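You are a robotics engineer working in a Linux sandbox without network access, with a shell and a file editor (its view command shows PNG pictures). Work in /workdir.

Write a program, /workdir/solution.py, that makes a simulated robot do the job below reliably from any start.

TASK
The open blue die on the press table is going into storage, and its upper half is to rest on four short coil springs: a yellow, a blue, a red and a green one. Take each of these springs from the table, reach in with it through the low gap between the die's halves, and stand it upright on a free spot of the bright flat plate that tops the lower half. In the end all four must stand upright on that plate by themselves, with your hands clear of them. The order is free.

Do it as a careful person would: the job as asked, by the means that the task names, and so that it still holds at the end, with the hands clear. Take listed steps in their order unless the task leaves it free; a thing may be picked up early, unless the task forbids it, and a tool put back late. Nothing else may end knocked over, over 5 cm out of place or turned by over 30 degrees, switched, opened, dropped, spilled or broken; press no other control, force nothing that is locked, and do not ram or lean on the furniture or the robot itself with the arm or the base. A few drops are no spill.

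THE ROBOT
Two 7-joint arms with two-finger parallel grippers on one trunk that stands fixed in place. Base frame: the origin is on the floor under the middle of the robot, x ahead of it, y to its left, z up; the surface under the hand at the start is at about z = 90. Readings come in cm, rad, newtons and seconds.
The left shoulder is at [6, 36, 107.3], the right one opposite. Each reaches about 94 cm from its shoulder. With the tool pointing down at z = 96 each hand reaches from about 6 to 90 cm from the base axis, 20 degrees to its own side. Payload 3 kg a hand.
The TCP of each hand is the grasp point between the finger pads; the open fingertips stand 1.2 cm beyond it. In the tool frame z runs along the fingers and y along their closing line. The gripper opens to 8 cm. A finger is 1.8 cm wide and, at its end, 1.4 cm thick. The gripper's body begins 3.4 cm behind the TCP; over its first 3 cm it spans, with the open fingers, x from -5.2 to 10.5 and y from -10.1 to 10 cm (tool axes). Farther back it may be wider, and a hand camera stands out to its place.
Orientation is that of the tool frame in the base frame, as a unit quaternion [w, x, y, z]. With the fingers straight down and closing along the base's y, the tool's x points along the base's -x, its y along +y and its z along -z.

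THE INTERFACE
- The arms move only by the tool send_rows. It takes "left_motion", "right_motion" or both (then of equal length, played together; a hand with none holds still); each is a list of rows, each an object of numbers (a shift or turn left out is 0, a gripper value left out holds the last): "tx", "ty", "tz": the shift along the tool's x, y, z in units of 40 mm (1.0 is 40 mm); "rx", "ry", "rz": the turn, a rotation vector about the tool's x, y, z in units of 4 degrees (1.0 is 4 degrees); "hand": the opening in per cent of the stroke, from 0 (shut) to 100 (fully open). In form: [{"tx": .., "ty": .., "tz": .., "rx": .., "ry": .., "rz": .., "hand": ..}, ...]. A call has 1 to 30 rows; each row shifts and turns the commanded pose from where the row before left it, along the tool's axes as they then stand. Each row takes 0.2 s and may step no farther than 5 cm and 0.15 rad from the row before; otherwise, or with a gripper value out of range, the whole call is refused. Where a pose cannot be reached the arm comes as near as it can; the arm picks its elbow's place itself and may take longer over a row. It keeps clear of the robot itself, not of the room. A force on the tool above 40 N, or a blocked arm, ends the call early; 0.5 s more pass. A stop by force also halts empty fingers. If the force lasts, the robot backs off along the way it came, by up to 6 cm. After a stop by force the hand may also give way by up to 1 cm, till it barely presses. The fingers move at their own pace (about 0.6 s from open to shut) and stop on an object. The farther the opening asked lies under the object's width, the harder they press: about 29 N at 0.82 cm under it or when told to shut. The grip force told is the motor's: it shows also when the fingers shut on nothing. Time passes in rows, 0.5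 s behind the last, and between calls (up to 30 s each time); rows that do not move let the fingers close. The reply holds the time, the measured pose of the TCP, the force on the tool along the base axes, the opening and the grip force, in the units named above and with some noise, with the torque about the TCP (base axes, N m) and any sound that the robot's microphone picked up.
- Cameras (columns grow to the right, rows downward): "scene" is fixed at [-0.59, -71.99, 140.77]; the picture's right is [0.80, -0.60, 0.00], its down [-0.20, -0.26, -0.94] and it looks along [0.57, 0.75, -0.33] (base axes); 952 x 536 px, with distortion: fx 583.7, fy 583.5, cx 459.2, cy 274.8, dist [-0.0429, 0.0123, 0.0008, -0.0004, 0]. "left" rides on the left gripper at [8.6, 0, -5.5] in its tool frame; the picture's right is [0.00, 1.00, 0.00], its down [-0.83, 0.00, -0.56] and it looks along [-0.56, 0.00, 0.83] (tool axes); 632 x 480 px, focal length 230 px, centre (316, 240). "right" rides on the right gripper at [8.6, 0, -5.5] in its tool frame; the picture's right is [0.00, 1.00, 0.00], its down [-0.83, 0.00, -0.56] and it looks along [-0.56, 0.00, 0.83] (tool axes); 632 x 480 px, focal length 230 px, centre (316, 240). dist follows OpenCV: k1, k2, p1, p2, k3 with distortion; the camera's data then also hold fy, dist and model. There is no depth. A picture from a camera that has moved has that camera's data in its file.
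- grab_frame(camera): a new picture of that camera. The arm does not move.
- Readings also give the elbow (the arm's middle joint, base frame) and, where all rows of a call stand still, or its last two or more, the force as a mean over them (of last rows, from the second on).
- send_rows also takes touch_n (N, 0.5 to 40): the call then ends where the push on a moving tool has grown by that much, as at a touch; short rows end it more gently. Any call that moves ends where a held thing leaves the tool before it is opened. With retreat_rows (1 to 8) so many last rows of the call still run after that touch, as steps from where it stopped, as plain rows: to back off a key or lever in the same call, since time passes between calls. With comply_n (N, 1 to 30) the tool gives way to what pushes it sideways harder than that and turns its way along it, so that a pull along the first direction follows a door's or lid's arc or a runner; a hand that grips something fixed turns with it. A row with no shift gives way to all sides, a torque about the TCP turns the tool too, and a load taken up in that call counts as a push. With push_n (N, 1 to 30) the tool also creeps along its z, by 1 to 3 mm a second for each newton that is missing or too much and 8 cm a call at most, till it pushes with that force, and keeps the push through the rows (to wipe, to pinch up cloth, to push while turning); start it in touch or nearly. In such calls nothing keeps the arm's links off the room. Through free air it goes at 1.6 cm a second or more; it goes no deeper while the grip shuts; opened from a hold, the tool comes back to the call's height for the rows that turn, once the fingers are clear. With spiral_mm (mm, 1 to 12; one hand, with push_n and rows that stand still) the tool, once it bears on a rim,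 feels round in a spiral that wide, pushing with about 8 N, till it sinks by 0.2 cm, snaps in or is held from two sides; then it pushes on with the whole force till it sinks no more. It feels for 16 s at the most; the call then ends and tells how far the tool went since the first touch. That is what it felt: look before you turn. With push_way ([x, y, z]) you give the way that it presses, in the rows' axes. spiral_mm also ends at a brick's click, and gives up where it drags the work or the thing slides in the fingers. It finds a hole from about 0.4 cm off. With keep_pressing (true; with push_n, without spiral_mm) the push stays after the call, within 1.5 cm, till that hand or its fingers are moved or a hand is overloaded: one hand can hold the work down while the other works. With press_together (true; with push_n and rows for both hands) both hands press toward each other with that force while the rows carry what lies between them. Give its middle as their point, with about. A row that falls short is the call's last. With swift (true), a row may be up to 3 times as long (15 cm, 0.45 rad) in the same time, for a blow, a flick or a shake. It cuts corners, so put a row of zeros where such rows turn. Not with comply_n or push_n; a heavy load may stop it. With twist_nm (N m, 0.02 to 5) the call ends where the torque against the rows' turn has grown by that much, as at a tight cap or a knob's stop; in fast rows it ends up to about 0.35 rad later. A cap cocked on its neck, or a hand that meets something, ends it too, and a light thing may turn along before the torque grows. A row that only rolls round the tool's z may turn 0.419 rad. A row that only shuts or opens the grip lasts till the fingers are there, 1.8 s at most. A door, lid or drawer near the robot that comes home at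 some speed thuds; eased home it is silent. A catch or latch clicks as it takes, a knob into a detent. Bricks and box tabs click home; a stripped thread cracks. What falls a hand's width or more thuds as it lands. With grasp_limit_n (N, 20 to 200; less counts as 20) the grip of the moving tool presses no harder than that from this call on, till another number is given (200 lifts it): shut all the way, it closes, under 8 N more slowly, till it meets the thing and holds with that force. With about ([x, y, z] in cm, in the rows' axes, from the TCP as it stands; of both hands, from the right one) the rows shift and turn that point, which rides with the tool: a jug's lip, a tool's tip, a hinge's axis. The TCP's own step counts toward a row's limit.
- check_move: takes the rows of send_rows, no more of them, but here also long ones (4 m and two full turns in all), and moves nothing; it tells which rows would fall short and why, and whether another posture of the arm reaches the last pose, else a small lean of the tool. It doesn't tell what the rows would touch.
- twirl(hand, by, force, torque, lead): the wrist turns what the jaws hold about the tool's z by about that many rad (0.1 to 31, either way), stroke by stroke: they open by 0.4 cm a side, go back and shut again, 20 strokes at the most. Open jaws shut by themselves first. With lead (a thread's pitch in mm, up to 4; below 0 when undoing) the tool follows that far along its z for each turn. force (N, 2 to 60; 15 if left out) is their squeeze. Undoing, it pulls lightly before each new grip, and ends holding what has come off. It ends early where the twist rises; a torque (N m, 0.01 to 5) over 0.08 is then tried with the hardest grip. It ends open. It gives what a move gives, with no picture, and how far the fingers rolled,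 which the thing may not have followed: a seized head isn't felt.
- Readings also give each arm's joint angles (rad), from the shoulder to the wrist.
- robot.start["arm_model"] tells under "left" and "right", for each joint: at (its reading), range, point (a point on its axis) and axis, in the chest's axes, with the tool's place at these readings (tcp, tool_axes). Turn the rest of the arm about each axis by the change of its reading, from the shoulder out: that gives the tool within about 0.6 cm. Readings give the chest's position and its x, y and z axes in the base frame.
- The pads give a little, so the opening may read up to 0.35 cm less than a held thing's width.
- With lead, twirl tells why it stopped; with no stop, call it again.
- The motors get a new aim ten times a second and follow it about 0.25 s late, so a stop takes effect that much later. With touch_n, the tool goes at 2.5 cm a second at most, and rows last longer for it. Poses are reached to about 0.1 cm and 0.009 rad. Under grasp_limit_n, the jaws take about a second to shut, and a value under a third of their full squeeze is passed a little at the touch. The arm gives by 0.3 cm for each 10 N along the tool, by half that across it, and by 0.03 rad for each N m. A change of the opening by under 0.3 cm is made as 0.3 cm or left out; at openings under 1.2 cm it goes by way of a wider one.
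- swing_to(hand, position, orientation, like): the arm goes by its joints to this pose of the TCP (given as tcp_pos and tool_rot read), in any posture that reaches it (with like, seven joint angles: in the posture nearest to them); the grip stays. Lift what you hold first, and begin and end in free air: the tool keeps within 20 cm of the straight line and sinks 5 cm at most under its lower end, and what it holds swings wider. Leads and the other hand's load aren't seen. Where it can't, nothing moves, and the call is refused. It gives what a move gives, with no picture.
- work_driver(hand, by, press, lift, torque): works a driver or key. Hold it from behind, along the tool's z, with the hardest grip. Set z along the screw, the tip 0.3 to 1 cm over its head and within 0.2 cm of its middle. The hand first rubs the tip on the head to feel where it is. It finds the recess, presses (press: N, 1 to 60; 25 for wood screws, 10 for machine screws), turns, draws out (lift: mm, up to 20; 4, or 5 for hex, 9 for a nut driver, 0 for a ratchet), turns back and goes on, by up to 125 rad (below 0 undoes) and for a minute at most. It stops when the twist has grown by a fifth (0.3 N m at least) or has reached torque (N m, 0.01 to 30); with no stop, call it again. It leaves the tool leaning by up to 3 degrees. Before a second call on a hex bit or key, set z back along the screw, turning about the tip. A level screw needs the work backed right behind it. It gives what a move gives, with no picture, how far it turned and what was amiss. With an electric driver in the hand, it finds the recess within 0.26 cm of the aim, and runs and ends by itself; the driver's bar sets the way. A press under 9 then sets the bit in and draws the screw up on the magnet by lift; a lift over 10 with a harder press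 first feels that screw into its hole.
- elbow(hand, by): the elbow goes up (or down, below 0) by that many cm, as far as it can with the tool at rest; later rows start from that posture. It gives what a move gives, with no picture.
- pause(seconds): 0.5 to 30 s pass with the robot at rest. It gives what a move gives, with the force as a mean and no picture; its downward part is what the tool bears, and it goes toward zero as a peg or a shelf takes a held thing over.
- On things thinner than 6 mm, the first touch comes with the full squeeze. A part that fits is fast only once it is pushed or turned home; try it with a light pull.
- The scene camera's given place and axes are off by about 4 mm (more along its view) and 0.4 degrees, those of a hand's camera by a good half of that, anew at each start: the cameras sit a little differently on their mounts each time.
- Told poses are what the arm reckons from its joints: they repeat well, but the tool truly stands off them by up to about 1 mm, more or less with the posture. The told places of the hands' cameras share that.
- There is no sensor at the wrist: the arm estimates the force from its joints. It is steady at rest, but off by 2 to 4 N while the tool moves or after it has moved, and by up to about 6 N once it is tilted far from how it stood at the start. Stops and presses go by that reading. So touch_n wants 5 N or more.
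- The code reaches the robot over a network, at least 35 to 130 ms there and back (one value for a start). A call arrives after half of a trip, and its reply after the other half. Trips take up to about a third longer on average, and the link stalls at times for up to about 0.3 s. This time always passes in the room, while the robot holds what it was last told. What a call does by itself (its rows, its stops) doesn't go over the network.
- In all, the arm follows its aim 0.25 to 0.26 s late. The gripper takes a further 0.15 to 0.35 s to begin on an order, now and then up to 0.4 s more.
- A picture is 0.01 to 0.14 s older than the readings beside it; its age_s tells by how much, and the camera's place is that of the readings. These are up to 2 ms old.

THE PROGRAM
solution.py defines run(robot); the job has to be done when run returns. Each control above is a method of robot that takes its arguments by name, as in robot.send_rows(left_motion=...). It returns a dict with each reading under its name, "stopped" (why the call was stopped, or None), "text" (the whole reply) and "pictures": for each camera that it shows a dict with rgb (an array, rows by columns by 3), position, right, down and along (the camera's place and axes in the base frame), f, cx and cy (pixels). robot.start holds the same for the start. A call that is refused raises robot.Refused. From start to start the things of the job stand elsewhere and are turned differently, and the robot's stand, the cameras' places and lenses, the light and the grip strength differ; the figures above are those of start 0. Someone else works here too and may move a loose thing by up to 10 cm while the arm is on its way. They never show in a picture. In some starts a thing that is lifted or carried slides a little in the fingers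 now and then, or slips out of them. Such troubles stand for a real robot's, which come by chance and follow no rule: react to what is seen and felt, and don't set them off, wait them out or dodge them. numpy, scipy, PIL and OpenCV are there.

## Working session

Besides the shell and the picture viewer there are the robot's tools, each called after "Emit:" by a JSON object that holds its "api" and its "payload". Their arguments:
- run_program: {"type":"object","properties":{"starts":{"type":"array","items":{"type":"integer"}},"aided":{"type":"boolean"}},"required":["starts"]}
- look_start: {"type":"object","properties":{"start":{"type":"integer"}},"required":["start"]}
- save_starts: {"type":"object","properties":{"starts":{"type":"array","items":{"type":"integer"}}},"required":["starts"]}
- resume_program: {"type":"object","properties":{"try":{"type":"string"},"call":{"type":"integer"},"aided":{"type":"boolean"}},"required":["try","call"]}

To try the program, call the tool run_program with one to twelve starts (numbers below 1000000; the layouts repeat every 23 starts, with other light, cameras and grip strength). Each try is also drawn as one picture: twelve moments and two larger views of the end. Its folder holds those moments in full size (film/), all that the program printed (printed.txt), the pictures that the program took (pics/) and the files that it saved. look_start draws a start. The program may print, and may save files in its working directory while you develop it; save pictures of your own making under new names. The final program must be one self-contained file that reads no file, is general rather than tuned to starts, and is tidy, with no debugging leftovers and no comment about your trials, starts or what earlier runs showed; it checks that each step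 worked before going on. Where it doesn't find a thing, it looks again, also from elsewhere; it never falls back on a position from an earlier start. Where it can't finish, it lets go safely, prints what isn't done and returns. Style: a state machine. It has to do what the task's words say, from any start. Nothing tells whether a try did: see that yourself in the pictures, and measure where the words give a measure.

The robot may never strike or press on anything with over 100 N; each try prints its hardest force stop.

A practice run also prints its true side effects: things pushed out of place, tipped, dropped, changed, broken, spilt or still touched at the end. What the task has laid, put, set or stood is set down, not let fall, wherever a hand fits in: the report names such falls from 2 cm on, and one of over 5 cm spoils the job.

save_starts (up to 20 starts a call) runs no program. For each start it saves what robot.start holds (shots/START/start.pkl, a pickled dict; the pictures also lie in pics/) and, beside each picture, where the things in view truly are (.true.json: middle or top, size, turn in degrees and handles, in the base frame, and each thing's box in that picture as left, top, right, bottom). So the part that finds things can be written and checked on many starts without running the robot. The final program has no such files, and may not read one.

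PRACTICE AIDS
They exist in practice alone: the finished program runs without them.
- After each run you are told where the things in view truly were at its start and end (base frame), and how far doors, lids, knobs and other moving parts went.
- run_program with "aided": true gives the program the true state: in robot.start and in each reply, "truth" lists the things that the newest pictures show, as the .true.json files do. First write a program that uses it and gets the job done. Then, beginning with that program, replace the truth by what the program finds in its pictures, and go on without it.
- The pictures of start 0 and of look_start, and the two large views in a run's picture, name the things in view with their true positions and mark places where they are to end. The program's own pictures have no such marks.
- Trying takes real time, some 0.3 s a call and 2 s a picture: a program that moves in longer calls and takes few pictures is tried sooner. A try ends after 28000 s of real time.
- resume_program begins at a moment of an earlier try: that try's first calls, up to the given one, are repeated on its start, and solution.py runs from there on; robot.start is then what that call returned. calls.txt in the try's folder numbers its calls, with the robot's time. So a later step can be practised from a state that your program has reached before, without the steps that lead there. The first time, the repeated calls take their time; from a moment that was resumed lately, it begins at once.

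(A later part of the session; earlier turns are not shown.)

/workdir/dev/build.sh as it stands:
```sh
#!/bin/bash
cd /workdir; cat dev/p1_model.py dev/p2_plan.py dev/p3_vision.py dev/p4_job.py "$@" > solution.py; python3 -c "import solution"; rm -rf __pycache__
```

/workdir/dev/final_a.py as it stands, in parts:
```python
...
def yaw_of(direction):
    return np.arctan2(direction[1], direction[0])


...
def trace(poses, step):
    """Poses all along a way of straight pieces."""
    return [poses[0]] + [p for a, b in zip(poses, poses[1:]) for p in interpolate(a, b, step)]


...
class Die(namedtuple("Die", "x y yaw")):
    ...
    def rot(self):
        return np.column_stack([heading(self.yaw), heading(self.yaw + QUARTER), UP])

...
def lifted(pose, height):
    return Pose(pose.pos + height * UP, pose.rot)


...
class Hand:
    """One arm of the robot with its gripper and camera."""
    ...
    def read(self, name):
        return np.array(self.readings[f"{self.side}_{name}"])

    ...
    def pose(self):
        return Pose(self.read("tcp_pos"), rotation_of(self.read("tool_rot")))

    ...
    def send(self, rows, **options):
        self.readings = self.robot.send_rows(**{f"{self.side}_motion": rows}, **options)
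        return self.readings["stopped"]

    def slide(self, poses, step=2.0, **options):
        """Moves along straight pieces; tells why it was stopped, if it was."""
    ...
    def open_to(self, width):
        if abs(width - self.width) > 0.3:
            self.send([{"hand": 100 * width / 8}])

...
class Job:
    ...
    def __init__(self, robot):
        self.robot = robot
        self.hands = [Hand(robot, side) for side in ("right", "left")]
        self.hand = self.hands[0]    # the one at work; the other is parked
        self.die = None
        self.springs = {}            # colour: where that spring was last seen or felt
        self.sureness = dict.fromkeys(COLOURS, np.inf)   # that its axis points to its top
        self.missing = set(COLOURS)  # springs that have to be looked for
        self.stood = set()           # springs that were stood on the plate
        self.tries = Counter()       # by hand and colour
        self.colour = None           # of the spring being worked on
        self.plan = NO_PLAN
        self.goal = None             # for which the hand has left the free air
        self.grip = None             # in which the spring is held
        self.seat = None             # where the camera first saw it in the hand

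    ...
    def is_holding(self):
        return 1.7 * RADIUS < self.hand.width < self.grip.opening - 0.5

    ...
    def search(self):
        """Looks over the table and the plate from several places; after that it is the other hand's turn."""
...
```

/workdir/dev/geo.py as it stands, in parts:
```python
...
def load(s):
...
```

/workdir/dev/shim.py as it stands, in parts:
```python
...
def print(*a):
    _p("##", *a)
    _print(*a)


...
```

```bash
cd /workdir; cat > /tmp/dr2.py <<'E'
import glob,re,numpy as np,sys,pickle
rows=[]
for d in sorted(sum([glob.glob('/workdir/runs/%s_start*'%p) for p in sys.argv[1:]],[])):
    try: L=open(d+'/trace.txt').read().split('\n')
    except Exception: continue
    state=None;w=None;seat=None;pitch0=None
    for i,l in enumerate(L):
        if l.startswith('=='): state,col=l.split()[1:3]
        m=re.match(r'\s+\d+ (\w+) +(\w) t=([\d.]+) \[([^\]]*)\] yaw (\S+) pitch (\S+) .* w ([\d.]+)',l)
        if 'seat' in l: seat=l.split('seat')[1].strip()
        if m and state=='take' and pitch0 is None: pitch0=float(m[6])
        if l.startswith('== approach'): pitch0=None
        if m and 'left the tool' in l:
            p=np.array(m[4].split(),float);after=None
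            for k in L[i:]:
                if k.startswith('== choose') and "'%s'"%col not in k.split('{')[0]:
                    after=re.search(r"'%s': '([^']*)'"%col,k)[1];break
            if p[2]>103 and abs(float(m[6])-30)<2:
                if after:
                    q=np.array(re.match(r'\[([^\]]*)\]',after)[1].split(),float);res='%s d=%s'%('UP ' if after.count('[')==1 else 'lie',np.round(q[:2]-p[:2],1))
                else: res='LOST'
                rows.append((w,'%s w %.2f took at %.0f seat %s h %.0f %s'%(d.split('/')[-1],w,pitch0,seat,p[2]-93.2,res)))
        elif m: w=float(m[7])
for r in sorted(rows): print(r[1])
E
python3 /tmp/dr2.py 011 012 013 014 015 016 017; dev/build.sh dev/shim.py
```

```text
016_start120 w 3.57 took at 60 seat [ 0.46  0.   -0.38] h 23 lie d=[-9.3 -4.9]
016_start120 w 3.57 took at 60 seat [ 0.56 -0.04 -0.37] h 21 UP  d=[-14.6 -13.6]
013_start103 w 3.58 took at 60 seat [ 0.35  0.01 -0.08] h 16 lie d=[ 1.3 -2.1]
012_start111 w 3.59 took at 30 seat [ 0.4   0.2  -0.53] h 16 lie d=[-18.5  -4.1]
013_start12 w 3.59 took at 60 seat [ 0.44  0.05 -0.28] h 23 LOST
014_start113 w 3.59 took at 30 seat [ 0.55  0.06 -0.17] h 15 UP  d=[0.8 0.2]
011_start107 w 3.61 took at 30 seat [ 0.35 -0.21 -0.85] h 24 lie d=[-26.8  31.9]
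012_start0 w 3.61 took at 30 seat [ 0.33  0.08 -0.51] h 20 lie d=[-5.   1.7]
016_start120 w 3.61 took at 60 seat [ 0.44 -0.04 -0.1 ] h 20 lie d=[ 1.3 -0.4]
011_start103 w 3.64 took at 30 seat [ 0.38  0.09 -0.62] h 17 lie d=[-8.5  1.1]
014_start114 w 3.64 took at 30 seat [ 0.29  0.07 -1.08] h 21 lie d=[-2.1  0.8]
012_start103 w 3.67 took at 30 seat [ 0.44  0.11 -0.6 ] h 17 lie d=[-1.3 18.4]
012_start17 w 3.72 took at 30 seat [ 0.37 -0.21 -0.74] h 23 lie d=[ 1.9 -6. ]
014_start121 w 3.72 took at 30 seat [ 0.49  0.26 -0.98] h 19 UP  d=[0.3 0.2]
017_start131 w 3.72 took at 30 seat [ 0.37  0.24 -0.35] h 18 LOST
017_start124 w 3.73 took at 30 seat [ 0.49 -0.12 -0.19] h 25 UP  d=[-0.2 -0.1]
012_start15 w 3.75 took at 30 seat [0.28 0.07 0.38] h 23 UP  d=[-3.   0.4]
017_start133 w 3.77 took at 30 seat [ 0.4   0.05 -0.53] h 11 lie d=[-1.  -3.5]
012_start0 w 3.80 took at 30 seat [ 0.36  0.06 -0.7 ] h 18 lie d=[ 2.9 17.8]
011_start111 w 3.82 took at 30 seat [ 0.34  0.16 -0.55] h 14 UP  d=[-0.1  0.2]
013_start107 w 3.84 took at 30 seat [ 0.33 -0.24 -0.87] h 10 UP  d=[ 0.1 -0.2]
013_start107 w 3.84 took at 30 seat [ 0.34 -0.22 -0.85] h 23 LOST
014_start117 w 3.84 took at 30 seat [ 0.34 -0.11 -0.42] h 16 UP  d=[ 0.6 -0.1]
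014_start116 w 3.85 took at 30 seat [ 0.46  0.2  -0.35] h 25 UP  d=[-1.3  0.4]
014_start121 w 3.86 took at 30 seat [ 0.32 -0.25 -0.84] h 14 lie d=[-2.2 -5. ]
014_start121 w 3.86 took at 30 seat [ 0.39  0.15 -0.88] h 21 UP  d=[0.1 0.6]
012_start2 w 3.87 took at 30 seat [ 0.4  -0.06 -0.77] h 21 lie d=[-4.7 -5.8]
014_start117 w 3.88 took at 30 seat [ 0.3  -0.07 -0.81] h 15 lie d=[-3.7 -6.7]
013_start8 w 3.89 took at 30 seat [ 0.39  0.06 -0.65] h 23 UP  d=[-2.2  0.7]
```

Emit:
{"api": "run_program", "payload": {"starts": [141,143], "aided": true}}

```text
start 141: the program ran to its end; ended at 272 s after 117 calls; force stops 0; side effects: none; picture: runs/019_start141/film.png
truly, at the start (base frame, cm): short die spring middle [38.3, 25.5, 93.2], turned 117.0 degrees; die nest top [78.0, -2.0, 111.0], turned -90.0 degrees; short die spring middle [37.8, -30.8, 93.2], turned -157.0 degrees; short die spring middle [39.5, 3.8, 93.2], turned -112.0 degrees; short die spring middle [38.2, -15.3, 93.2], turned 27.0 degrees
truly, at the end (base frame, cm): short die spring middle [70.3, -9.0, 114.2], turned 98.0 degrees; die nest top [78.0, -2.0, 111.0], turned -90.0 degrees; short die spring middle [67.7, -2.0, 114.2], turned 13.0 degrees; short die spring middle [73.9, -2.0, 114.2], turned -152.0 degrees; short die spring middle [70.2, 5.2, 114.2], turned 38.0 degrees
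truly, parts that move: die lifter pad slides from 0 (shut) to 52 (open) mm: -0 at the start, -0 to -0 on the way, -0 at the end
Trouble: the right hand did not arrive, stopped in row 5 (right hand): the held thing left the tool.
Trouble: the left hand did not arrive, stopped in row 16 (left hand): the held thing left the tool.
Trouble: the right hand did not arrive, stopped in row 3 (right hand): the held thing left the tool.
All four springs stand on the plate.

start 143: the program ran to its end; ended at 248 s after 98 calls; force stops 0; side effects: none; picture: runs/019_start143/film.png
truly, at the start (base frame, cm): short die spring middle [47.0, 28.2, 93.2], turned 118.0 degrees; die nest top [88.0, -2.0, 111.0], turned -90.0 degrees; short die spring middle [45.3, -27.9, 93.2], turned -121.0 degrees; short die spring middle [46.0, 5.7, 93.2], turned 151.0 degrees; short die spring middle [46.5, -10.7, 93.2], turned -66.0 degrees
truly, at the end (base frame, cm): short die spring middle [79.6, 5.0, 114.2], turned 132.0 degrees; die nest top [88.0, -2.0, 111.0], turned -90.0 degrees; short die spring middle [77.4, -1.9, 114.2], turned -157.0 degrees; short die spring middle [79.6, -8.8, 114.2], turned 138.0 degrees; short die spring middle [82.9, -1.9, 114.2], turned -60.0 degrees
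truly, parts that move: die lifter pad slides from 0 (shut) to 52 (open) mm: -0 at the start, -0 to -0 on the way, -0 at the end
Trouble: the right hand did not arrive, stopped in row 11 (right hand): the held thing left the tool.
All four springs stand on the plate.
```

```bash
cd /workdir; sed -n '120,150p;154,232p' runs/018_start141/calls.txt | awk '{printf "%s:%s%s ", $1, $2, substr($4,1,2)}'; echo; cat dev/mont.py; python3 - <<'E'
from PIL import Image
import glob
names=['106_left','122_right','139_left','156_right','172_left','190_right','205_right','220_right','233_right']
W=Image.new('RGB',(3*474,3*360))
for i,n in enumerate(names):
    W.paste(Image.open('/workdir/runs/018_start141/pics/%s.png'%n).convert('RGB').resize((474,360)),((i%3)*474,(i//3)*360))
W.save('/workdir/dev/a.png')
E
```

```text
120:278.8gr 121:281.6sw 122:285.6sw 123:289.7sw 124:292.2sw 125:293.4sw 126:294.8se 127:294.8gr 128:299.1se 129:301.0se 130:301.9se 131:306.7se 132:310.6se 133:313.3se 134:314.5se 135:316.8se 136:319.9sw 137:323.8sw 138:327.9sw 139:331.2sw 140:332.5se 141:332.6gr 142:336.9se 143:338.7se 144:339.7se 145:341.8se 146:343.1se 147:345.1se 148:347.2sw 149:347.2gr 150:352.1sw 154:364.6sw 155:365.9se 156:367.3se 157:367.3gr 158:371.5se 159:373.6se 160:374.8se 161:375.5se 162:377.7se 163:379.4se 164:382.9se 165:384.3se 166:386.8se 167:388.2sw 168:388.3gr 169:392.0sw 170:393.3se 171:393.4gr 172:397.6se 173:399.2se 174:400.4se 175:401.6se 176:403.6se 177:405.3se 178:408.7se 179:410.0se 180:412.6se 181:413.9sw 182:414.0gr 183:417.8sw 184:419.2se 185:419.3gr 186:423.5se 187:425.2se 188:426.1se 189:427.9se 190:429.7se 191:432.4se 192:433.4se 193:435.7se 194:438.4sw 195:439.5se 196:440.9se 197:440.9gr 198:445.1se 199:446.3se 200:447.2se 201:452.2se 202:452.3gr 203:454.4se 204:455.5se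 205:456.6se 206:458.8se 207:462.0sw 208:466.0sw 209:470.1sw 210:472.7sw 211:474.1se 212:474.1gr 213:478.4se 214:480.4se 215:480.4gr 216:481.5se 217:483.4se 218:483.5gr 219:489.4se 220:491.1se 221:494.1se 222:495.2se 223:497.6se 224:502.0sw 225:505.4sw 226:506.7se 227:506.8gr 228:511.2se 229:512.8se 230:513.7se 231:516.5se 232:518.0se 
import cv2,sys,numpy as np
def mont(files,cols,scale=1.0,labels=None):
    ims=[cv2.imread(f) if isinstance(f,str) else f for f in files]
    ims=[cv2.resize(i,None,fx=scale,fy=scale,interpolation=cv2.INTER_AREA if scale<1 else cv2.INTER_CUBIC) for i in ims]
    h=max(i.shape[0] for i in ims);w=max(i.shape[1] for i in ims)
    rows=(len(ims)+cols-1)//cols
    o=np.zeros((rows*h,cols*w,3),np.uint8)
    for k,i in enumerate(ims):
        r,c=divmod(k,cols);o[r*h:r*h+i.shape[0],c*w:c*w+i.shape[1]]=i
        if labels: cv2.putText(o,str(labels[k]),(c*w+4,r*h+16),0,0.55,(0,255,255),1)
    return o
```

View /workdir/dev/a.png

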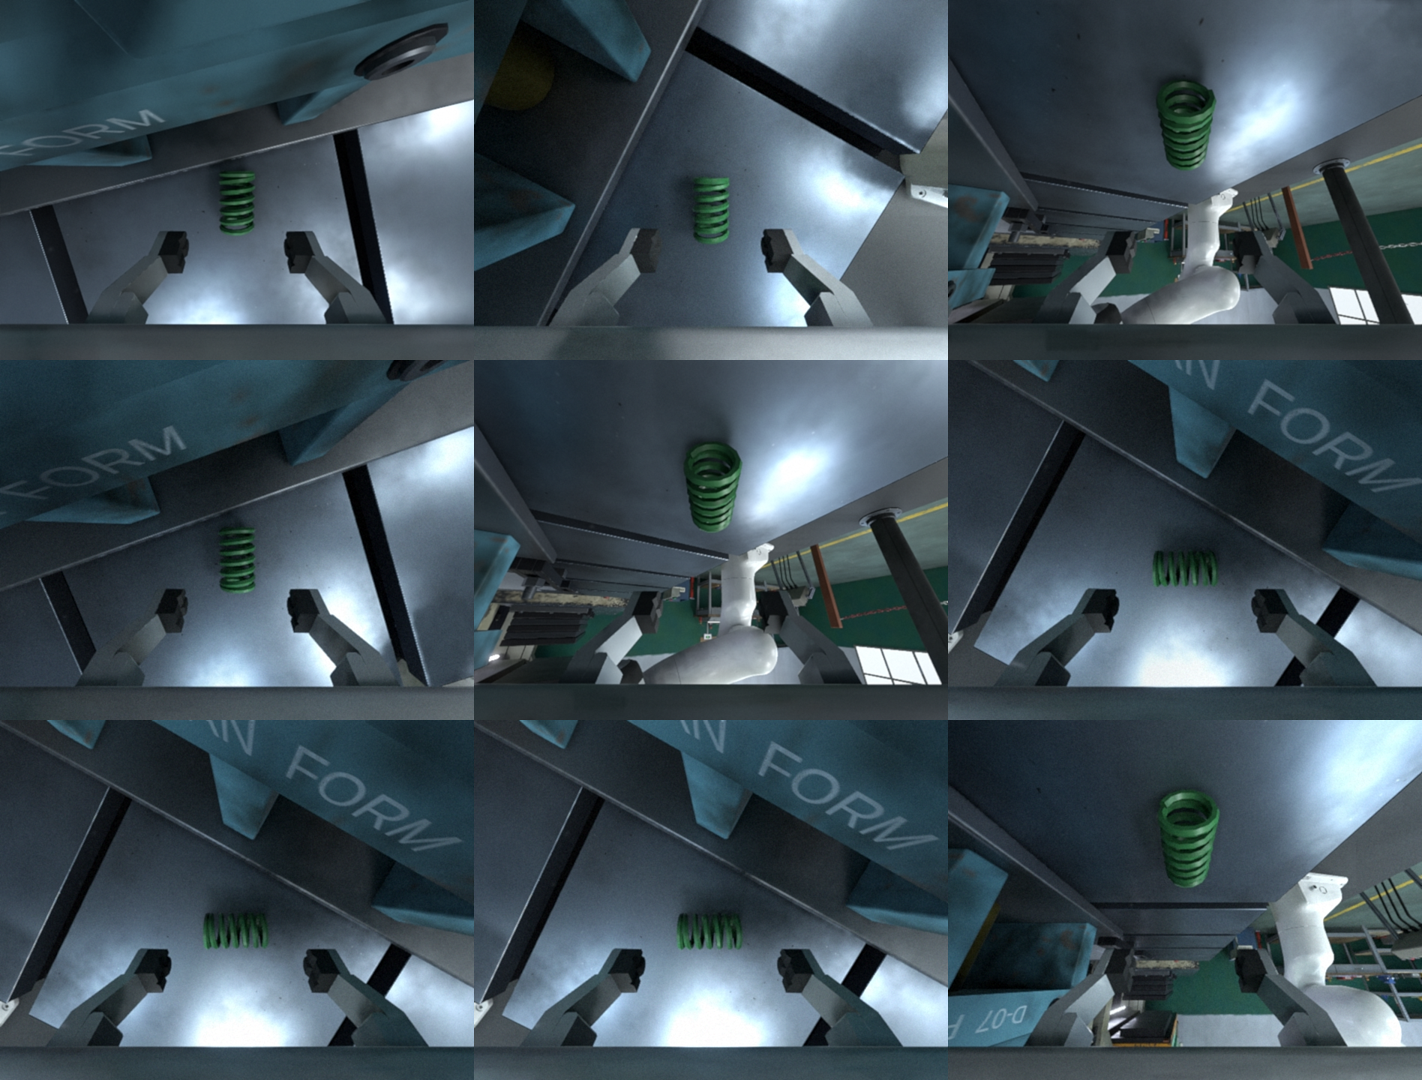

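```bash
cd /workdir; cat > /tmp/exp141.py <<'E'


def run(robot):
    np.set_printoptions(precision=2, suppress=True, linewidth=200)
    h = Hand(robot, "right")
    def show(tag):
        r = robot.grab_frame(camera="right")
        s = [(t["centre"], t["tilt"], t["yaw"]) for t in r.get("truth") or [] if t["name"] == "short die spring" and t["centre"][2] < 105]
        print(tag, h.pose.pos, "w", h.width, h.read("grasp_force"), h.read("ft_force"), h.readings["stopped"], s,
              [h.pose.rot.T @ (np.array(c[0]) - h.pose.pos) for c in s])
    print(h.pose.rot)
    h.open_to(0); show("shut")
    h.slide([lifted(h.pose, 3)]); show("lifted")
    h.send([{}]); show("later")
E
dev/build.sh /tmp/exp141.py
```

```text
(no output)
```

Emit:
{"api": "resume_program", "payload": {"try": "018_start141", "call": 172, "aided": true}}

```text
start 141: the program ran to its end; ended at 402 s after 6 calls; force stops 0; side effects: spring tipped; picture: runs/020_start141/film.png
truly, at the start (base frame, cm): short die spring middle [38.3, 25.5, 93.2], turned 117.0 degrees; die nest top [78.0, -2.0, 111.0], turned -90.0 degrees; short die spring middle [37.8, -30.8, 93.2], turned -157.0 degrees; short die spring middle [39.5, 3.8, 93.2], turned -112.0 degrees; short die spring middle [38.2, -15.3, 93.2], turned 27.0 degrees
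truly, at the end (base frame, cm): short die spring middle [70.2, 5.1, 114.2], turned 83.0 degrees; die nest top [78.0, -2.0, 111.0], turned -90.0 degrees; short die spring middle [46.4, -5.0, 91.8], turned 29.0 degrees; short die spring middle [73.6, -1.9, 114.2], turned -117.0 degrees; short die spring middle [70.2, -8.9, 114.2], turned 62.0 degrees; die lifter pad middle [78.0, -2.0, 110.4], slid to -0.0 (shut 0.0, open 5.2); clamp nut middle [56.2, 32.2, 94.6], turned -90.0 degrees; front die strap middle [56.2, 34.0, 92.8], turned -90.0 degrees; clamp nut middle [70.0, -42.4, 94.6], turned -90.0 degrees
truly, parts that move: die lifter pad slides from 0 (shut) to 52 (open) mm: -0 at the start, -0 to -0 on the way, -0 at the end
[[ 0.76  0.48  0.44]
 [ 0.41 -0.88  0.24]
 [ 0.5   0.   -0.86]]
shut [46.37 -5.14 92.34] w 6.4 28.2 [-1.6 -0.5  1.4] None [([46.5, -5.0, 91.8], 90, 29.0)] [array([-0.11, -0.06,  0.56])]
lifted [46.36 -5.15 95.26] w 4.19 0.0 [-0.7  1.3 -0.2] stopped in row 2 (right hand): the held thing left the tool; the commanded pose is now the measured one [([46.4, -5.0, 91.8], 90, 29.0)] [array([-1.62, -0.1 ,  3.06])]
later [46.37 -5.15 95.26] w 0.0 19.8 [-0.8  1.2  0. ] None [([46.4, -5.0, 91.8], 90, 29.0)] [array([-1.63, -0.11,  3.06])]
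```

```bash
cd /workdir; for f in runs/01[2-79]_*/trace.txt; do grep -A3 "^== take" $f | grep -A2 -E " w 6\.[2-5]" | sed -E 's/q \[[^]]*\]//' | cut -c1-170 | sed "s|^|$(dirname $f | cut -c6-) |"; done | head -40
```

```text
012_start0    115 send_rows l t=239.6 [50.23 20.75 92.49] yaw 92 pitch 89.7  w 6.37 F [ 0.5  0.2 -1.4]   
012_start0    116 send_rows l t=241.2 [ 50.14  20.71 100.94] yaw -88 pitch 89.9  w 6.38 F [ 0.  -0.1 -3. ]   
012_start0 == carry blue missing [] {}
012_start0 --
012_start111    108 send_rows r t=263.6 [54.54 -3.87 92.38] yaw 2 pitch 59.9  w 6.37 F [ 2.6 -2.2  2.6]   
012_start111    109 send_rows r t=265.2 [ 54.57  -3.87 100.95] yaw 1 pitch 60.5  w 6.37 F [ 1.7 -1.  -2. ]   
012_start111 == carry red missing [] {}
012_start111 --
013_start103    147 send_rows r t=356.8 [53.38  5.48 93.8 ] yaw 32 pitch 45.2  w 6.38 F [-1.8  1.6 -3.2]   
013_start103    148 send_rows r t=357.7 [53.4   5.54 96.76] yaw 33 pitch 45.1  w 6.38 F [-1.6  1.5 -4.5]   
013_start103 == carry green missing [] {}
013_start103 --
013_start103 --
013_start103    158 send_rows r t=372.9 [51.18 13.27 92.38] yaw 12 pitch 59.9  w 6.38 F [-1.6  0.7 -0.8]   
013_start103    159 send_rows r t=373.8 [51.29 13.33 95.43] yaw 12 pitch 59.9  w 6.38 F [-0.7  0.3 -3.6]   
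013_start103 == carry green missing [] {}
013_start103 --
013_start103 --
013_start103    169 send_rows r t=388.9 [50.68 13.13 92.43] yaw 11 pitch 60.1  w 6.41 F [-2.   0.9 -3. ]   
013_start103    170 send_rows r t=389.8 [50.68 13.12 95.42] yaw 11 pitch 60.2  w 6.41 F [-1.9 -0.1 -3.2]   
013_start103 == carry green missing [] {}
013_start103 --
013_start17     87 send_rows l t=204.8 [46.54 14.94 92.54] yaw -75 pitch 89.9  w 6.39 F [ 0.3  1.4 -1. ]   
013_start17     88 send_rows l t=205.8 [46.54 14.98 95.4 ] yaw 105 pitch 89.7  w 6.39 F [ 0.2 -1.8 -2.1]   
013_start17 == carry yellow missing [] {}
013_start17 --
014_start114    137 send_rows r t=314.1 [54.82  7.09 92.33] yaw 9 pitch 45.1  w 6.37 F [-1.5  3.5  0.1]   
014_start114    138 send_rows r t=315.1 [54.8   7.07 95.24] yaw 10 pitch 45.3  w 6.37 F [-0.5  1.4 -2.6]   
014_start114 == carry red missing [] {}
014_start114 --
014_start117     91 send_rows l t=214.2 [44.66 -2.13 92.34] yaw -5 pitch 59.9  w 6.39 F [ 0.6 -2.4  0. ]   
014_start117     92 send_rows l t=215.2 [44.63 -2.25 95.3 ] yaw -4 pitch 60.0  w 6.39 F [ 0.5 -0.8 -5.2]   
014_start117 == carry yellow missing [] {}
014_start117 --
014_start121    105 send_rows l t=247.5 [50.77 -0.66 92.42] yaw 3 pitch 60.0  w 6.38 F [ 0.1 -2.8  1.7]   
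014_start121    106 send_rows l t=248.5 [50.74 -0.72 95.34] yaw 2 pitch 60.2  w 6.38 F [-0.2 -1.  -1.2]   
014_start121 == carry yellow missing [] {}
014_start121 --
015_start120     83 send_rows l t=229.4 [53.97 -8.55 92.38] yaw -8 pitch 59.8  w 6.38 F [-0.3  0.6 -0.4]   
015_start120     84 send_rows l t=230.4 [53.95 -8.48 95.41] yaw -8 pitch 60.3  w 6.38 F [ 0.6  0.4 -1.6]   
```

```bash
cd /workdir; python3 - <<'E'
import glob,re
from collections import Counter
c=Counter()
for d in sorted(glob.glob('/workdir/runs/01[2-79]_*')):
    L=open(d+'/trace.txt').read().split('\n')
    for i,l in enumerate(L):
        if l.startswith('== take'):
            m=re.search(r'pitch (\S+) .* w ([\d.]+)',L[i+1])
            if not m: continue
            kind=('ends' if float(m[2])>6 else 'side',round(float(m[1])/15)*15)
            res='ok'
            for k in L[i+1:]:
                if k.startswith('== choose'): break
                if 'Trouble' in k: res='drop' if 'left the tool' in k else 'slid'; break
            c[kind,res]+=1
for k,v in sorted(c.items()): print(k,v)
E
grep -h "left the tool" runs/01[2-79]_*/trace.txt | grep -o -E " w [0-9.]+" | sort | uniq -c | tr '\n' ' '; grep -A14 "== take" runs/019_start141/trace.txt | grep -E "take|left the" | sed -E 's/q \[[^]]*\]//' | cut -c1-160
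```

```text
(('ends', 45), 'drop') 2
(('ends', 45), 'ok') 1
(('ends', 60), 'drop') 2
(('ends', 60), 'ok') 5
(('ends', 90), 'ok') 2
(('side', 30), 'drop') 46
(('side', 30), 'ok') 223
(('side', 30), 'slid') 39
(('side', 45), 'ok') 2
(('side', 45), 'slid') 1
(('side', 60), 'drop') 21
(('side', 60), 'ok') 27
(('side', 60), 'slid') 3
(('side', 90), 'ok') 2
     49  w 0.00       1  w 0.10       1  w 0.16       1  w 0.28       1  w 0.30       1  w 0.34       1  w 0.39       1  w 0.55       2  w 0.97       1  w 0.98       1  w 1.20       1  w 1.38       1  w 1.41       1  w 1.47       1  w 1.79       1  w 2.20       3  w 2.58       1  w 2.59       2  w 2.60       1  w 2.76       1  w 2.79       2  w 2.81       1  w 2.86 == take blue missing [] {'blue': '[39.62  3.79 93.2 ]'}
    13 send_rows r t=33.1 [45.82  1.04 96.24] yaw -3 pitch 30.0  w 0.00 F [-0.8  3.3 -0.2] stopped in row 5 (right hand): the held thing left the tool  
## Trouble: the right hand did not arrive, stopped in row 5 (right hand): the held thing left the tool.
== take blue missing [] {'blue': '[42.34  1.33 93.2 ]'}
== take red missing [] {'red': '[ 38.17 -15.3   93.2 ]'}
== take green missing [] {'green': '[ 37.89 -30.77  93.2 ]'}
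    62 send_rows l t=150.9 [ 53.8   -4.88 118.63] yaw -14 pitch 30.1  w 0.00 F [0.  0.7 2.2] stopped in row 16 (left hand): the held thing left the tool  heard:
## Trouble: the left hand did not arrive, stopped in row 16 (left hand): the held thing left the tool.
== take yellow missing [] {'yellow': '[38.42 25.5  93.2 ]'}
== take green missing [] {'green': '[47.07 -3.71 91.85][-0.99  0.16 -0.  ]'}
    94 send_rows r t=220.6 [47.07 -3.53 99.05] yaw -12 pitch 59.8  w 0.00 F [0.7 0.1 0.5] stopped in row 3 (right hand): the held thing left the tool  
## Trouble: the right hand did not arrive, stopped in row 3 (right hand): the held thing left the tool.
== take green missing [] {'green': '[47.23 -5.94 91.85][-0.99  0.15 -0.  ]'}
```

```bash
cd /workdir; python3 - <<'E'
f='dev/p4_job.py';s=open(f).read()
a='''        hand = self.hand
        if self.grip and not self.is_holding():
'''
b='''        hand = self.hand
        if self.grip:
            hand.open_to(0)   # fingers that have just lost a spring may still be closing
        if self.grip and not self.is_holding():
'''
assert s.count(a)==1; open(f,'w').write(s.replace(a,b))
E
dev/build.sh; cp solution.py dev/final_b.py; diff dev/final_a.py solution.py; md5sum solution.py
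```

```text
1085a1086,1087
>         if self.grip:
>             hand.open_to(0)   # fingers that have just lost a spring may still be closing
5ec93d70a37e3691630102c59b5376d1  solution.py
```

Emit:
{"api": "run_program", "payload": {"starts": [148,149,150,151,152,153,154,155,156,157,158,159]}}

```text
start 148: the program ran to its end; ended at 252 s after 107 calls; force stops 0; side effects: none; picture: runs/021_start148/film.png
truly, at the start (base frame, cm): short die spring middle [41.9, 35.1, 93.2], turned 73.0 degrees; die nest top [83.0, 8.0, 111.0], turned -90.0 degrees; short die spring middle [41.5, -18.4, 93.2], turned -140.0 degrees; short die spring middle [43.0, 10.1, 93.2], turned 5.0 degrees; short die spring middle [42.6, -6.3, 93.2], turned -19.0 degrees
truly, at the end (base frame, cm): short die spring middle [72.2, 8.1, 114.2], turned 67.0 degrees; die nest top [83.0, 8.0, 111.0], turned -90.0 degrees; short die spring middle [74.8, 1.2, 114.2], turned -104.0 degrees; short die spring middle [74.8, 15.2, 114.2], turned 38.0 degrees; short die spring middle [78.2, 8.2, 114.2], turned -5.0 degrees
truly, parts that move: die lifter pad slides from 0 (shut) to 52 (open) mm: -0 at the start, -0 to -0 on the way, -0 at the end
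Trouble: the right hand did not arrive, stopped in row 4 (right hand): the held thing left the tool.
Trouble: the blue spring has slid in the fingers.
All four springs stand on the plate.

start 149: the program ran to its end; ended at 166 s after 71 calls; force stops 0; side effects: none; picture: runs/021_start149/film.png
truly, at the start (base frame, cm): short die spring middle [43.9, 26.6, 93.2], turned 14.0 degrees; die nest top [83.0, 8.0, 111.0], turned -90.0 degrees; short die spring middle [42.3, -21.8, 93.2], turned 80.0 degrees; short die spring middle [43.0, 11.9, 93.2], turned -161.0 degrees; short die spring middle [44.3, -5.7, 93.2], turned -23.0 degrees
truly, at the end (base frame, cm): short die spring middle [75.0, 14.9, 114.2], turned 49.0 degrees; die nest top [83.0, 8.0, 111.0], turned -90.0 degrees; short die spring middle [72.6, 7.9, 114.2], turned 141.0 degrees; short die spring middle [78.6, 8.1, 114.2], turned -168.0 degrees; short die spring middle [75.3, 0.9, 114.2], turned -36.0 degrees
truly, parts that move: die lifter pad slides from 0 (shut) to 52 (open) mm: -0 at the start, -0 to -0 on the way, -0 at the end
All four springs stand on the plate.

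start 150: the program ran to its end; ended at 218 s after 98 calls; force stops 0; side effects: none; picture: runs/021_start150/film.png
truly, at the start (base frame, cm): short die spring middle [43.4, 22.3, 93.2], turned 29.0 degrees; die nest top [83.0, 3.0, 111.0], turned -90.0 degrees; short die spring middle [41.9, -29.0, 93.2], turned -7.0 degrees; short die spring middle [42.9, 0.1, 93.2], turned 77.0 degrees; short die spring middle [42.2, -7.9, 93.2], turned 43.0 degrees
truly, at the end (base frame, cm): short die spring middle [75.4, 10.3, 114.2], turned 71.0 degrees; die nest top [83.0, 3.0, 111.0], turned -90.0 degrees; short die spring middle [73.0, 3.3, 114.2], turned 68.0 degrees; short die spring middle [78.8, 3.4, 114.2], turned 58.0 degrees; short die spring middle [75.5, -3.7, 114.2], turned 52.0 degrees
truly, parts that move: die lifter pad slides from 0 (shut) to 52 (open) mm: -0 at the start, -0 to -0 on the way, -0 at the end
Trouble: the blue spring has slid in the fingers.
Trouble: the green spring has slid in the fingers.
All four springs stand on the plate.

start 151: the program ran to its end; ended at 352 s after 168 calls; force stops 0; side effects: spring tipped; spring on the floor; picture: runs/021_start151/film.png
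truly, at the start (base frame, cm): short die spring middle [45.0, 22.0, 93.2], turned 135.0 degrees; die nest top [83.0, 3.0, 111.0], turned -90.0 degrees; short die spring middle [44.6, -8.1, 93.2], turned -27.0 degrees; short die spring middle [45.6, 13.9, 93.2], turned -152.0 degrees; short die spring middle [43.7, 6.7, 93.2], turned -166.0 degrees
truly, at the end (base frame, cm): short die spring middle [74.8, -4.0, 114.2], turned 123.0 degrees; die nest top [83.0, 3.0, 111.0], turned -90.0 degrees; short die spring middle [15.5, 24.3, 1.8], turned 28.0 degrees; short die spring middle [75.0, 10.1, 114.2], turned 127.0 degrees; short die spring middle [78.5, 3.0, 114.2], turned -169.0 degrees
truly, parts that move: die lifter pad slides from 0 (shut) to 52 (open) mm: -0 at the start, -0 to -0 on the way, -0 at the end
Trouble: the green spring has slid in the fingers.
Trouble: the right hand did not arrive, stopped in row 6 (right hand): the held thing left the tool.
Trouble: the right hand did not arrive, stopped in row 14 (right hand): the held thing left the tool.
Trouble: the right hand did not arrive, stopped in row 10 (right hand): the held thing left the tool.
Trouble: the left hand did not arrive, stopped in row 25 (left hand): the held thing left the tool.
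Not on the plate: green.

start 152: the program ran to its end; ended at 179 s after 71 calls; force stops 0; side effects: none; picture: runs/021_start152/film.png
truly, at the start (base frame, cm): short die spring middle [49.7, 21.9, 93.2], turned 2.0 degrees; die nest top [88.0, -2.0, 111.0], turned -90.0 degrees; short die spring middle [48.3, -19.4, 93.2], turned 49.0 degrees; short die spring middle [48.1, 3.6, 93.2], turned 6.0 degrees; short die spring middle [49.9, -10.2, 93.2], turned 15.0 degrees
truly, at the end (base frame, cm): short die spring middle [78.2, -1.5, 114.2], turned 3.0 degrees; short die spring middle [80.6, 5.4, 114.2], turned 105.0 degrees; short die spring middle [84.2, -1.5, 114.2], turned -33.0 degrees; short die spring middle [80.9, -8.6, 114.2], turned 20.0 degrees
truly, parts that move: die lifter pad slides from 0 (shut) to 52 (open) mm: -0 at the start, -0 to -0 on the way, -0 at the end
All four springs stand on the plate.

start 153: the program ran to its end; ended at 316 s after 157 calls; force stops 0; side effects: spring tipped; spring is still touched; picture: runs/021_start153/film.png
truly, at the start (base frame, cm): short die spring middle [43.0, 26.2, 93.2], turned -90.0 degrees; die nest top [83.0, 8.0, 111.0], turned -90.0 degrees; short die spring middle [44.0, -17.7, 93.2], turned 167.0 degrees; short die spring middle [43.6, 20.0, 93.2], turned 103.0 degrees; short die spring middle [41.8, 3.5, 93.2], turned 159.0 degrees
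truly, at the end (base frame, cm): short die spring middle [75.0, 1.1, 114.2], turned -65.0 degrees; die nest top [83.0, 8.0, 111.0], turned -90.0 degrees; short die spring middle [78.6, 8.1, 114.2], turned -152.0 degrees; short die spring middle [75.0, 15.2, 114.2], turned 171.0 degrees; short die spring middle [8.4, 12.2, 75.8], turned 74.0 degrees
truly, parts that move: die lifter pad slides from 0 (shut) to 52 (open) mm: -0 at the start, -0 to -0 on the way, -0 at the end
Trouble: the right hand did not arrive, stopped in row 9 (right hand): the held thing left the tool.
Trouble: the left hand did not arrive, stopped in row 1 (left hand): the held thing left the tool.
Trouble: the left hand did not arrive, stopped in row 1 (left hand): the held thing left the tool.
Trouble: the left hand did not arrive, stopped in row 10 (left hand): the held thing left the tool.
Not on the plate: red.

start 154: the program ran to its end; ended at 178 s after 74 calls; force stops 0; side effects: none; picture: runs/021_start154/film.png
truly, at the start (base frame, cm): short die spring middle [42.6, 9.5, 93.2], turned -59.0 degrees; die nest top [83.0, -2.0, 111.0], turned -90.0 degrees; short die spring middle [42.9, -34.1, 93.2], turned 47.0 degrees; short die spring middle [45.1, -4.8, 93.2], turned -25.0 degrees; short die spring middle [43.6, -15.0, 93.2], turned -123.0 degrees
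truly, at the end (base frame, cm): short die spring middle [75.1, -8.6, 114.2], turned -82.0 degrees; die nest top [83.0, -2.0, 111.0], turned -90.0 degrees; short die spring middle [72.0, -1.5, 114.2], turned 57.0 degrees; short die spring middle [78.4, -1.5, 114.2], turned -30.0 degrees; short die spring middle [74.4, 5.3, 114.2], turned -107.0 degrees
truly, parts that move: die lifter pad slides from 0 (shut) to 52 (open) mm: -0 at the start, -0 to -0 on the way, -0 at the end
All four springs stand on the plate.

start 155: the program ran to its end; ended at 237 s after 102 calls; force stops 0; side effects: none; picture: runs/021_start155/film.png
truly, at the start (base frame, cm): short die spring middle [42.1, 22.6, 93.2], turned -122.0 degrees; die nest top [83.0, 3.0, 111.0], turned -90.0 degrees; short die spring middle [41.3, -32.6, 93.2], turned -103.0 degrees; short die spring middle [41.5, -1.2, 93.2], turned 75.0 degrees; short die spring middle [43.0, -8.8, 93.2], turned -90.0 degrees
truly, at the end (base frame, cm): short die spring middle [79.1, 3.4, 114.2], turned -122.0 degrees; die nest top [83.0, 3.0, 111.0], turned -90.0 degrees; short die spring middle [73.3, 3.3, 114.2], turned -75.0 degrees; short die spring middle [75.6, -3.7, 114.2], turned 34.0 degrees; short die spring middle [75.7, 10.5, 114.2], turned -74.0 degrees
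truly, parts that move: die lifter pad slides from 0 (shut) to 52 (open) mm: -0 at the start, -0 to -0 on the way, -0 at the end
Trouble: the blue spring has slid in the fingers.
Trouble: the blue spring has slid in the fingers.
All four springs stand on the plate.

start 156: the program ran to its end; ended at 208 s after 98 calls; force stops 0; side effects: none; picture: runs/021_start156/film.png
truly, at the start (base frame, cm): short die spring middle [38.3, 23.3, 93.2], turned 96.0 degrees; die nest top [78.0, 3.0, 111.0], turned -90.0 degrees; short die spring middle [37.6, -25.2, 93.2], turned 71.0 degrees; short die spring middle [38.0, 11.6, 93.2], turned -19.0 degrees; short die spring middle [37.5, -12.1, 93.2], turned -1.0 degrees; clamp nut middle [56.2, 37.2, 94.6], turned -90.0 degrees
truly, at the end (base frame, cm): short die spring middle [70.3, 10.5, 114.2], turned 61.0 degrees; die nest top [78.0, 3.0, 111.0], turned -90.0 degrees; short die spring middle [67.7, 3.5, 114.2], turned 158.0 degrees; short die spring middle [73.7, 3.5, 114.2], turned -25.0 degrees; short die spring middle [70.3, -3.5, 114.2], turned -2.0 degrees
truly, parts that move: die lifter pad slides from 0 (shut) to 52 (open) mm: -0 at the start, -0 to -0 on the way, -0 at the end
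Trouble: the right hand did not arrive, stopped in row 6 (right hand): the held thing left the tool.
Trouble: the green spring has slid in the fingers.
All four springs stand on the plate.

start 157: the program ran to its end; ended at 201 s after 72 calls; force stops 0; side effects: none; picture: runs/021_start157/film.png
truly, at the start (base frame, cm): short die spring middle [47.8, 30.5, 93.2], turned -109.0 degrees; die nest top [88.0, 8.0, 111.0], turned -90.0 degrees; short die spring middle [49.0, -24.6, 93.2], turned 53.0 degrees; short die spring middle [49.0, 13.2, 93.2], turned -60.0 degrees; short die spring middle [49.1, -6.4, 93.2], turned -142.0 degrees
truly, at the end (base frame, cm): short die spring middle [79.9, 15.3, 114.2], turned -152.0 degrees; die nest top [88.0, 8.0, 111.0], turned -90.0 degrees; short die spring middle [77.2, 8.4, 114.2], turned 53.0 degrees; short die spring middle [83.9, 8.6, 114.2], turned -57.0 degrees; short die spring middle [80.0, 1.5, 114.2], turned -157.0 degrees
truly, parts that move: die lifter pad slides from 0 (shut) to 52 (open) mm: -0 at the start, -0 to -0 on the way, -0 at the end
All four springs stand on the plate.

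start 158: the program ran to its end; ended at 162 s after 71 calls; force stops 0; side effects: none; picture: runs/021_start158/film.png
truly, at the start (base frame, cm): short die spring middle [38.0, 27.7, 93.2], turned 30.0 degrees; die nest top [78.0, 8.0, 111.0], turned -90.0 degrees; short die spring middle [39.6, -19.4, 93.2], turned -167.0 degrees; short die spring middle [38.4, 12.1, 93.2], turned -151.0 degrees; short die spring middle [38.5, 1.3, 93.2], turned 48.0 degrees
truly, at the end (base frame, cm): short die spring middle [70.2, 15.1, 114.2], turned -14.0 degrees; die nest top [78.0, 8.0, 111.0], turned -90.0 degrees; short die spring middle [67.8, 8.1, 114.2], turned -112.0 degrees; short die spring middle [73.7, 8.0, 114.2], turned -146.0 degrees; short die spring middle [70.1, 1.1, 114.2], turned 33.0 degrees
truly, parts that move: die lifter pad slides from 0 (shut) to 52 (open) mm: -0 at the start, -0 to -0 on the way, -0 at the end
All four springs stand on the plate.

start 159: the program ran to its end; ended at 198 s after 76 calls; force stops 0; side effects: none; picture: runs/021_start159/film.png
truly, at the start (base frame, cm): short die spring middle [46.0, 38.2, 93.2], turned 5.0 degrees; die nest top [88.0, 8.0, 111.0], turned -90.0 degrees; short die spring middle [46.5, -5.6, 93.2], turned -30.0 degrees; short die spring middle [46.4, 17.7, 93.2], turned -34.0 degrees; short die spring middle [46.9, 8.4, 93.2], turned 20.0 degrees
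truly, at the end (base frame, cm): short die spring middle [77.4, 8.1, 114.2], turned -14.0 degrees; die nest top [88.0, 8.0, 111.0], turned -90.0 degrees; short die spring middle [80.3, 1.1, 114.2], turned -36.0 degrees; short die spring middle [80.3, 15.2, 114.2], turned -52.0 degrees; short die spring middle [83.7, 8.2, 114.2], turned 11.0 degrees
truly, parts that move: die lifter pad slides from 0 (shut) to 52 (open) mm: -0 at the start, -0 to -0 on the way, -0 at the end
All four springs stand on the plate.
```

```bash
cd /workdir; for s in 151 153; do python3 - <<E
import json,glob,numpy as np
out=[]
for f in sorted(glob.glob('runs/021_start$s/pics/*.json')):
    if 'true' in f: continue
    d=json.load(open(f)); 
    out.append('%s(%s)'%(f.split('/')[-1][:5],','.join('%.0f'%v for v in d['position'])))
print(' '.join(out))
print(' '.join('%s:%s%s'%(l.split()[0],l.split()[1],l.split()[3][:2]) for l in open('runs/021_start$s/calls.txt') if l[0].isdigit() and 55<int(l.split()[0])<125))
E
done
```

```text
000_l(32,27,143) 000_r(25,-6,149) 000_s(64,-84,146) 010_r(43,6,112) 014_r(43,7,103) 018_r(52,8,112) 020_r(67,5,129) 027_r(52,8,129) 031_r(44,-7,112) 035_r(44,-8,103) 039_r(53,2,109) 046_r(37,3,130) 050_r(45,14,112) 054_r(45,14,103) 058_r(53,2,112) 064_r(37,3,130) 068_r(42,6,112) 072_r(42,6,103) 075_r(53,2,106) 081_r(37,3,130) 084_r(37,27,130) 086_r(38,-20,130) 088_r(50,13,130) 091_r(50,-7,130) 097_l(37,3,130) 100_l(37,26,130) 102_l(37,-21,130) 104_l(50,13,130) 106_l(50,-7,130) 109_l(40,-45,130) 116_r(37,3,130) 118_r(37,27,130) 121_r(38,-20,130) 123_r(50,13,130) 125_r(50,-7,130) 132_l(37,3,130) 134_l(37,26,130) 136_l(37,-21,130) 138_l(50,13,130) 140_l(50,-7,130) 143_l(40,-45,130) 151_r(44,23,112) 154_r(44,22,103) 158_r(53,2,106) 160_r(67,-2,129) 166_r(53,2,129) 173_l(50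,-21,101) 182_l(37,3,130) 185_l(34,-0,101) 192_l(52,4,109) 194_l(67,8,129) 200_l(52,4,129)
56:118.1gr 57:119.2se 58:121.5se 59:121.6gr 60:124.1se 61:125.5se 62:126.8se 63:128.2sw 64:128.3gr 65:130.7sw 66:130.8gr 67:133.7sw 68:133.8gr 69:135.9sw 70:136.0gr 71:138.1sw 72:138.2gr 73:141.7sw 74:145.7sw 75:149.8sw 76:152.6sw 77:152.7gr 78:154.4sw 79:154.6gr 80:157.4sw 81:157.5gr 82:160.2sw 83:160.4gr 84:162.2sw 85:162.3gr 86:165.7sw 87:165.8gr 88:168.8sw 89:171.6sw 90:175.6sw 91:179.8sw 92:182.5sw 93:182.6gr 94:184.8sw 95:185.0gr 96:187.8sw 97:187.9gr 98:190.1sw 99:190.2gr 100:192.2sw 101:192.4gr 102:195.9sw 103:199.9sw 104:204.2sw 105:206.9sw 106:207.0gr 107:208.7sw 108:208.9gr 109:211.6sw 110:211.7gr 111:214.4sw 112:214.6gr 113:216.2sw 114:216.3gr 115:219.7sw 116:219.8gr 117:222.9sw 118:225.6sw 119:229.6sw 120:239.3sw 121:242.1sw 122:243.5se 123:243.6gr 124:248.0se
000_l(34,23,140) 000_r(37,-16,141) 000_s(34,-80,150) 010_r(41,3,112) 014_r(41,4,103) 021_r(37,8,130) 025_r(43,-17,112) 029_r(44,-17,103) 033_r(53,13,109) 035_r(67,10,129) 042_r(52,12,129) 046_r(42,26,112) 050_r(42,27,103) 053_r(52,7,112) 056_r(68,3,129) 062_r(53,7,129) 066_r(43,21,112) 070_r(43,21,103) 073_r(52,9,109) 076_r(67,13,129) 082_r(53,9,129) 091_l(35,16,101) 101_l(37,7,130) 104_l(34,15,101) 114_l(37,7,130) 117_l(34,16,101) 123_l(52,8,106) 129_l(37,7,130) 131_l(37,31,130) 133_l(37,-16,130) 136_l(50,17,130) 138_l(50,-2,130) 140_l(41,-40,130) 146_r(37,8,130) 148_r(37,32,130) 150_r(38,-16,130) 152_r(50,18,130) 154_r(50,-2,130) 160_l(37,7,130) 162_l(37,31,130) 165_l(37,-16,130) 167_l(50,17,130) 169_l(50,-2,130) 171_l(41,-40,130) 177_r(37,8,130) 179_r(37,31,130) 181_r(38,-16,130) 183_r(50,18,130) 186_r(50,-2,130)
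56:119.5se 57:123.2se 58:123.2gr 59:127.4se 60:127.4gr 61:132.2se 62:135.3se 63:136.5se 64:139.9se 65:139.9gr 66:144.6sw 67:148.5sw 68:152.5sw 69:155.2sw 70:159.1sw 71:160.5se 72:160.5gr 73:164.7se 74:166.6se 75:167.5se 76:168.4se 77:169.7se 78:171.9se 79:175.5sw 80:175.6gr 81:180.6sw 82:181.9se 83:181.9gr 84:186.2se 85:187.9se 86:188.8se 87:190.0se 88:191.3se 89:193.5se 90:197.2sw 91:197.3gr 92:202.4sw 93:203.7se 94:203.8gr 95:208.1se 96:209.7se 97:210.7se 98:217.7se 99:217.7gr 100:220.3se 101:221.7se 102:222.8se 103:225.2sw 104:225.3gr 105:227.2sw 106:227.2gr 107:229.7sw 108:229.8gr 109:232.4sw 110:232.4gr 111:233.9sw 112:234.0gr 113:237.3sw 114:237.3gr 115:240.4sw 116:244.4sw 117:248.6sw 118:250.9sw 119:250.9gr 120:253.1sw 121:253.2gr 122:256.1sw 123:256.1gr 124:258.3sw
```

View /workdir/runs/021_start153/film.png

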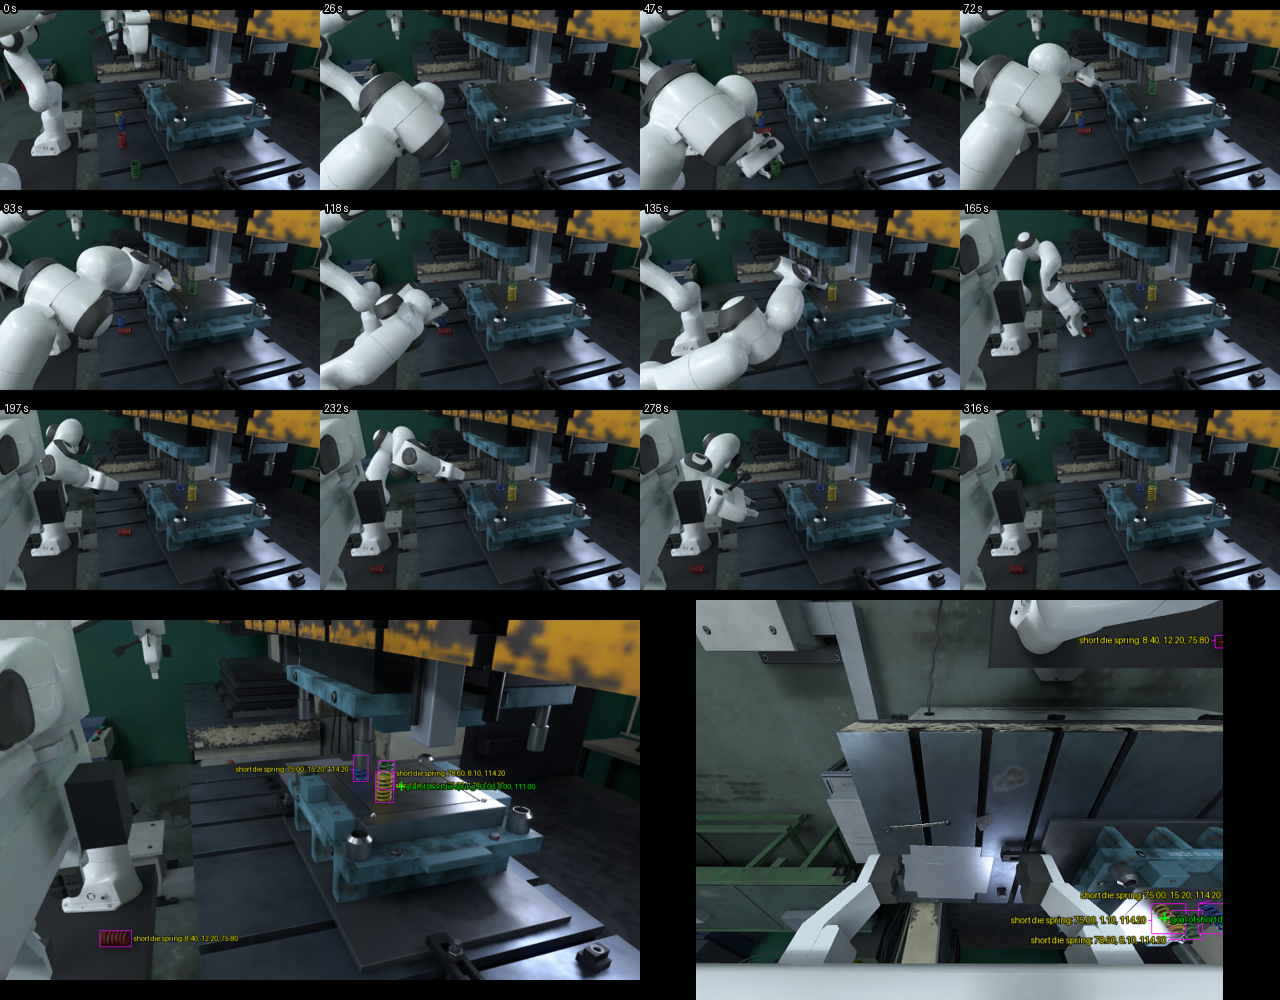

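```bash
cd /workdir; cat > /tmp/expf.py <<'E'


def run(robot):
    np.set_printoptions(precision=2, suppress=True, linewidth=200)
    h = Hand(robot, SIDE)
    p0 = h.pose.pos
    print("start", p0, h.width, np.degrees(yaw_of(h.pose.rot[:, 2])))
    h.slide([lifted(h.pose, 17.5)], step=4.5)
    last = None
    for i in range(26):
        r = robot.grab_frame(camera=SIDE)
        s = [t for t in r.get("truth") or [] if t["name"] == "short die spring" and t["centre"][0] < p0[0] + 12 and abs(t["centre"][1] - p0[1]) < 14]
        line = str([(np.round(np.array(t["centre"]) - h.pose.pos, 1).tolist(), t["tilt"], t["yaw"]) for t in s])
        if line != last:
            print(r.get("t"), r.get(SIDE + "_gripper_width"), line)
        last = line
SIDE = "left"
E
dev/build.sh /tmp/expf.py
```

```text
(no output)
```

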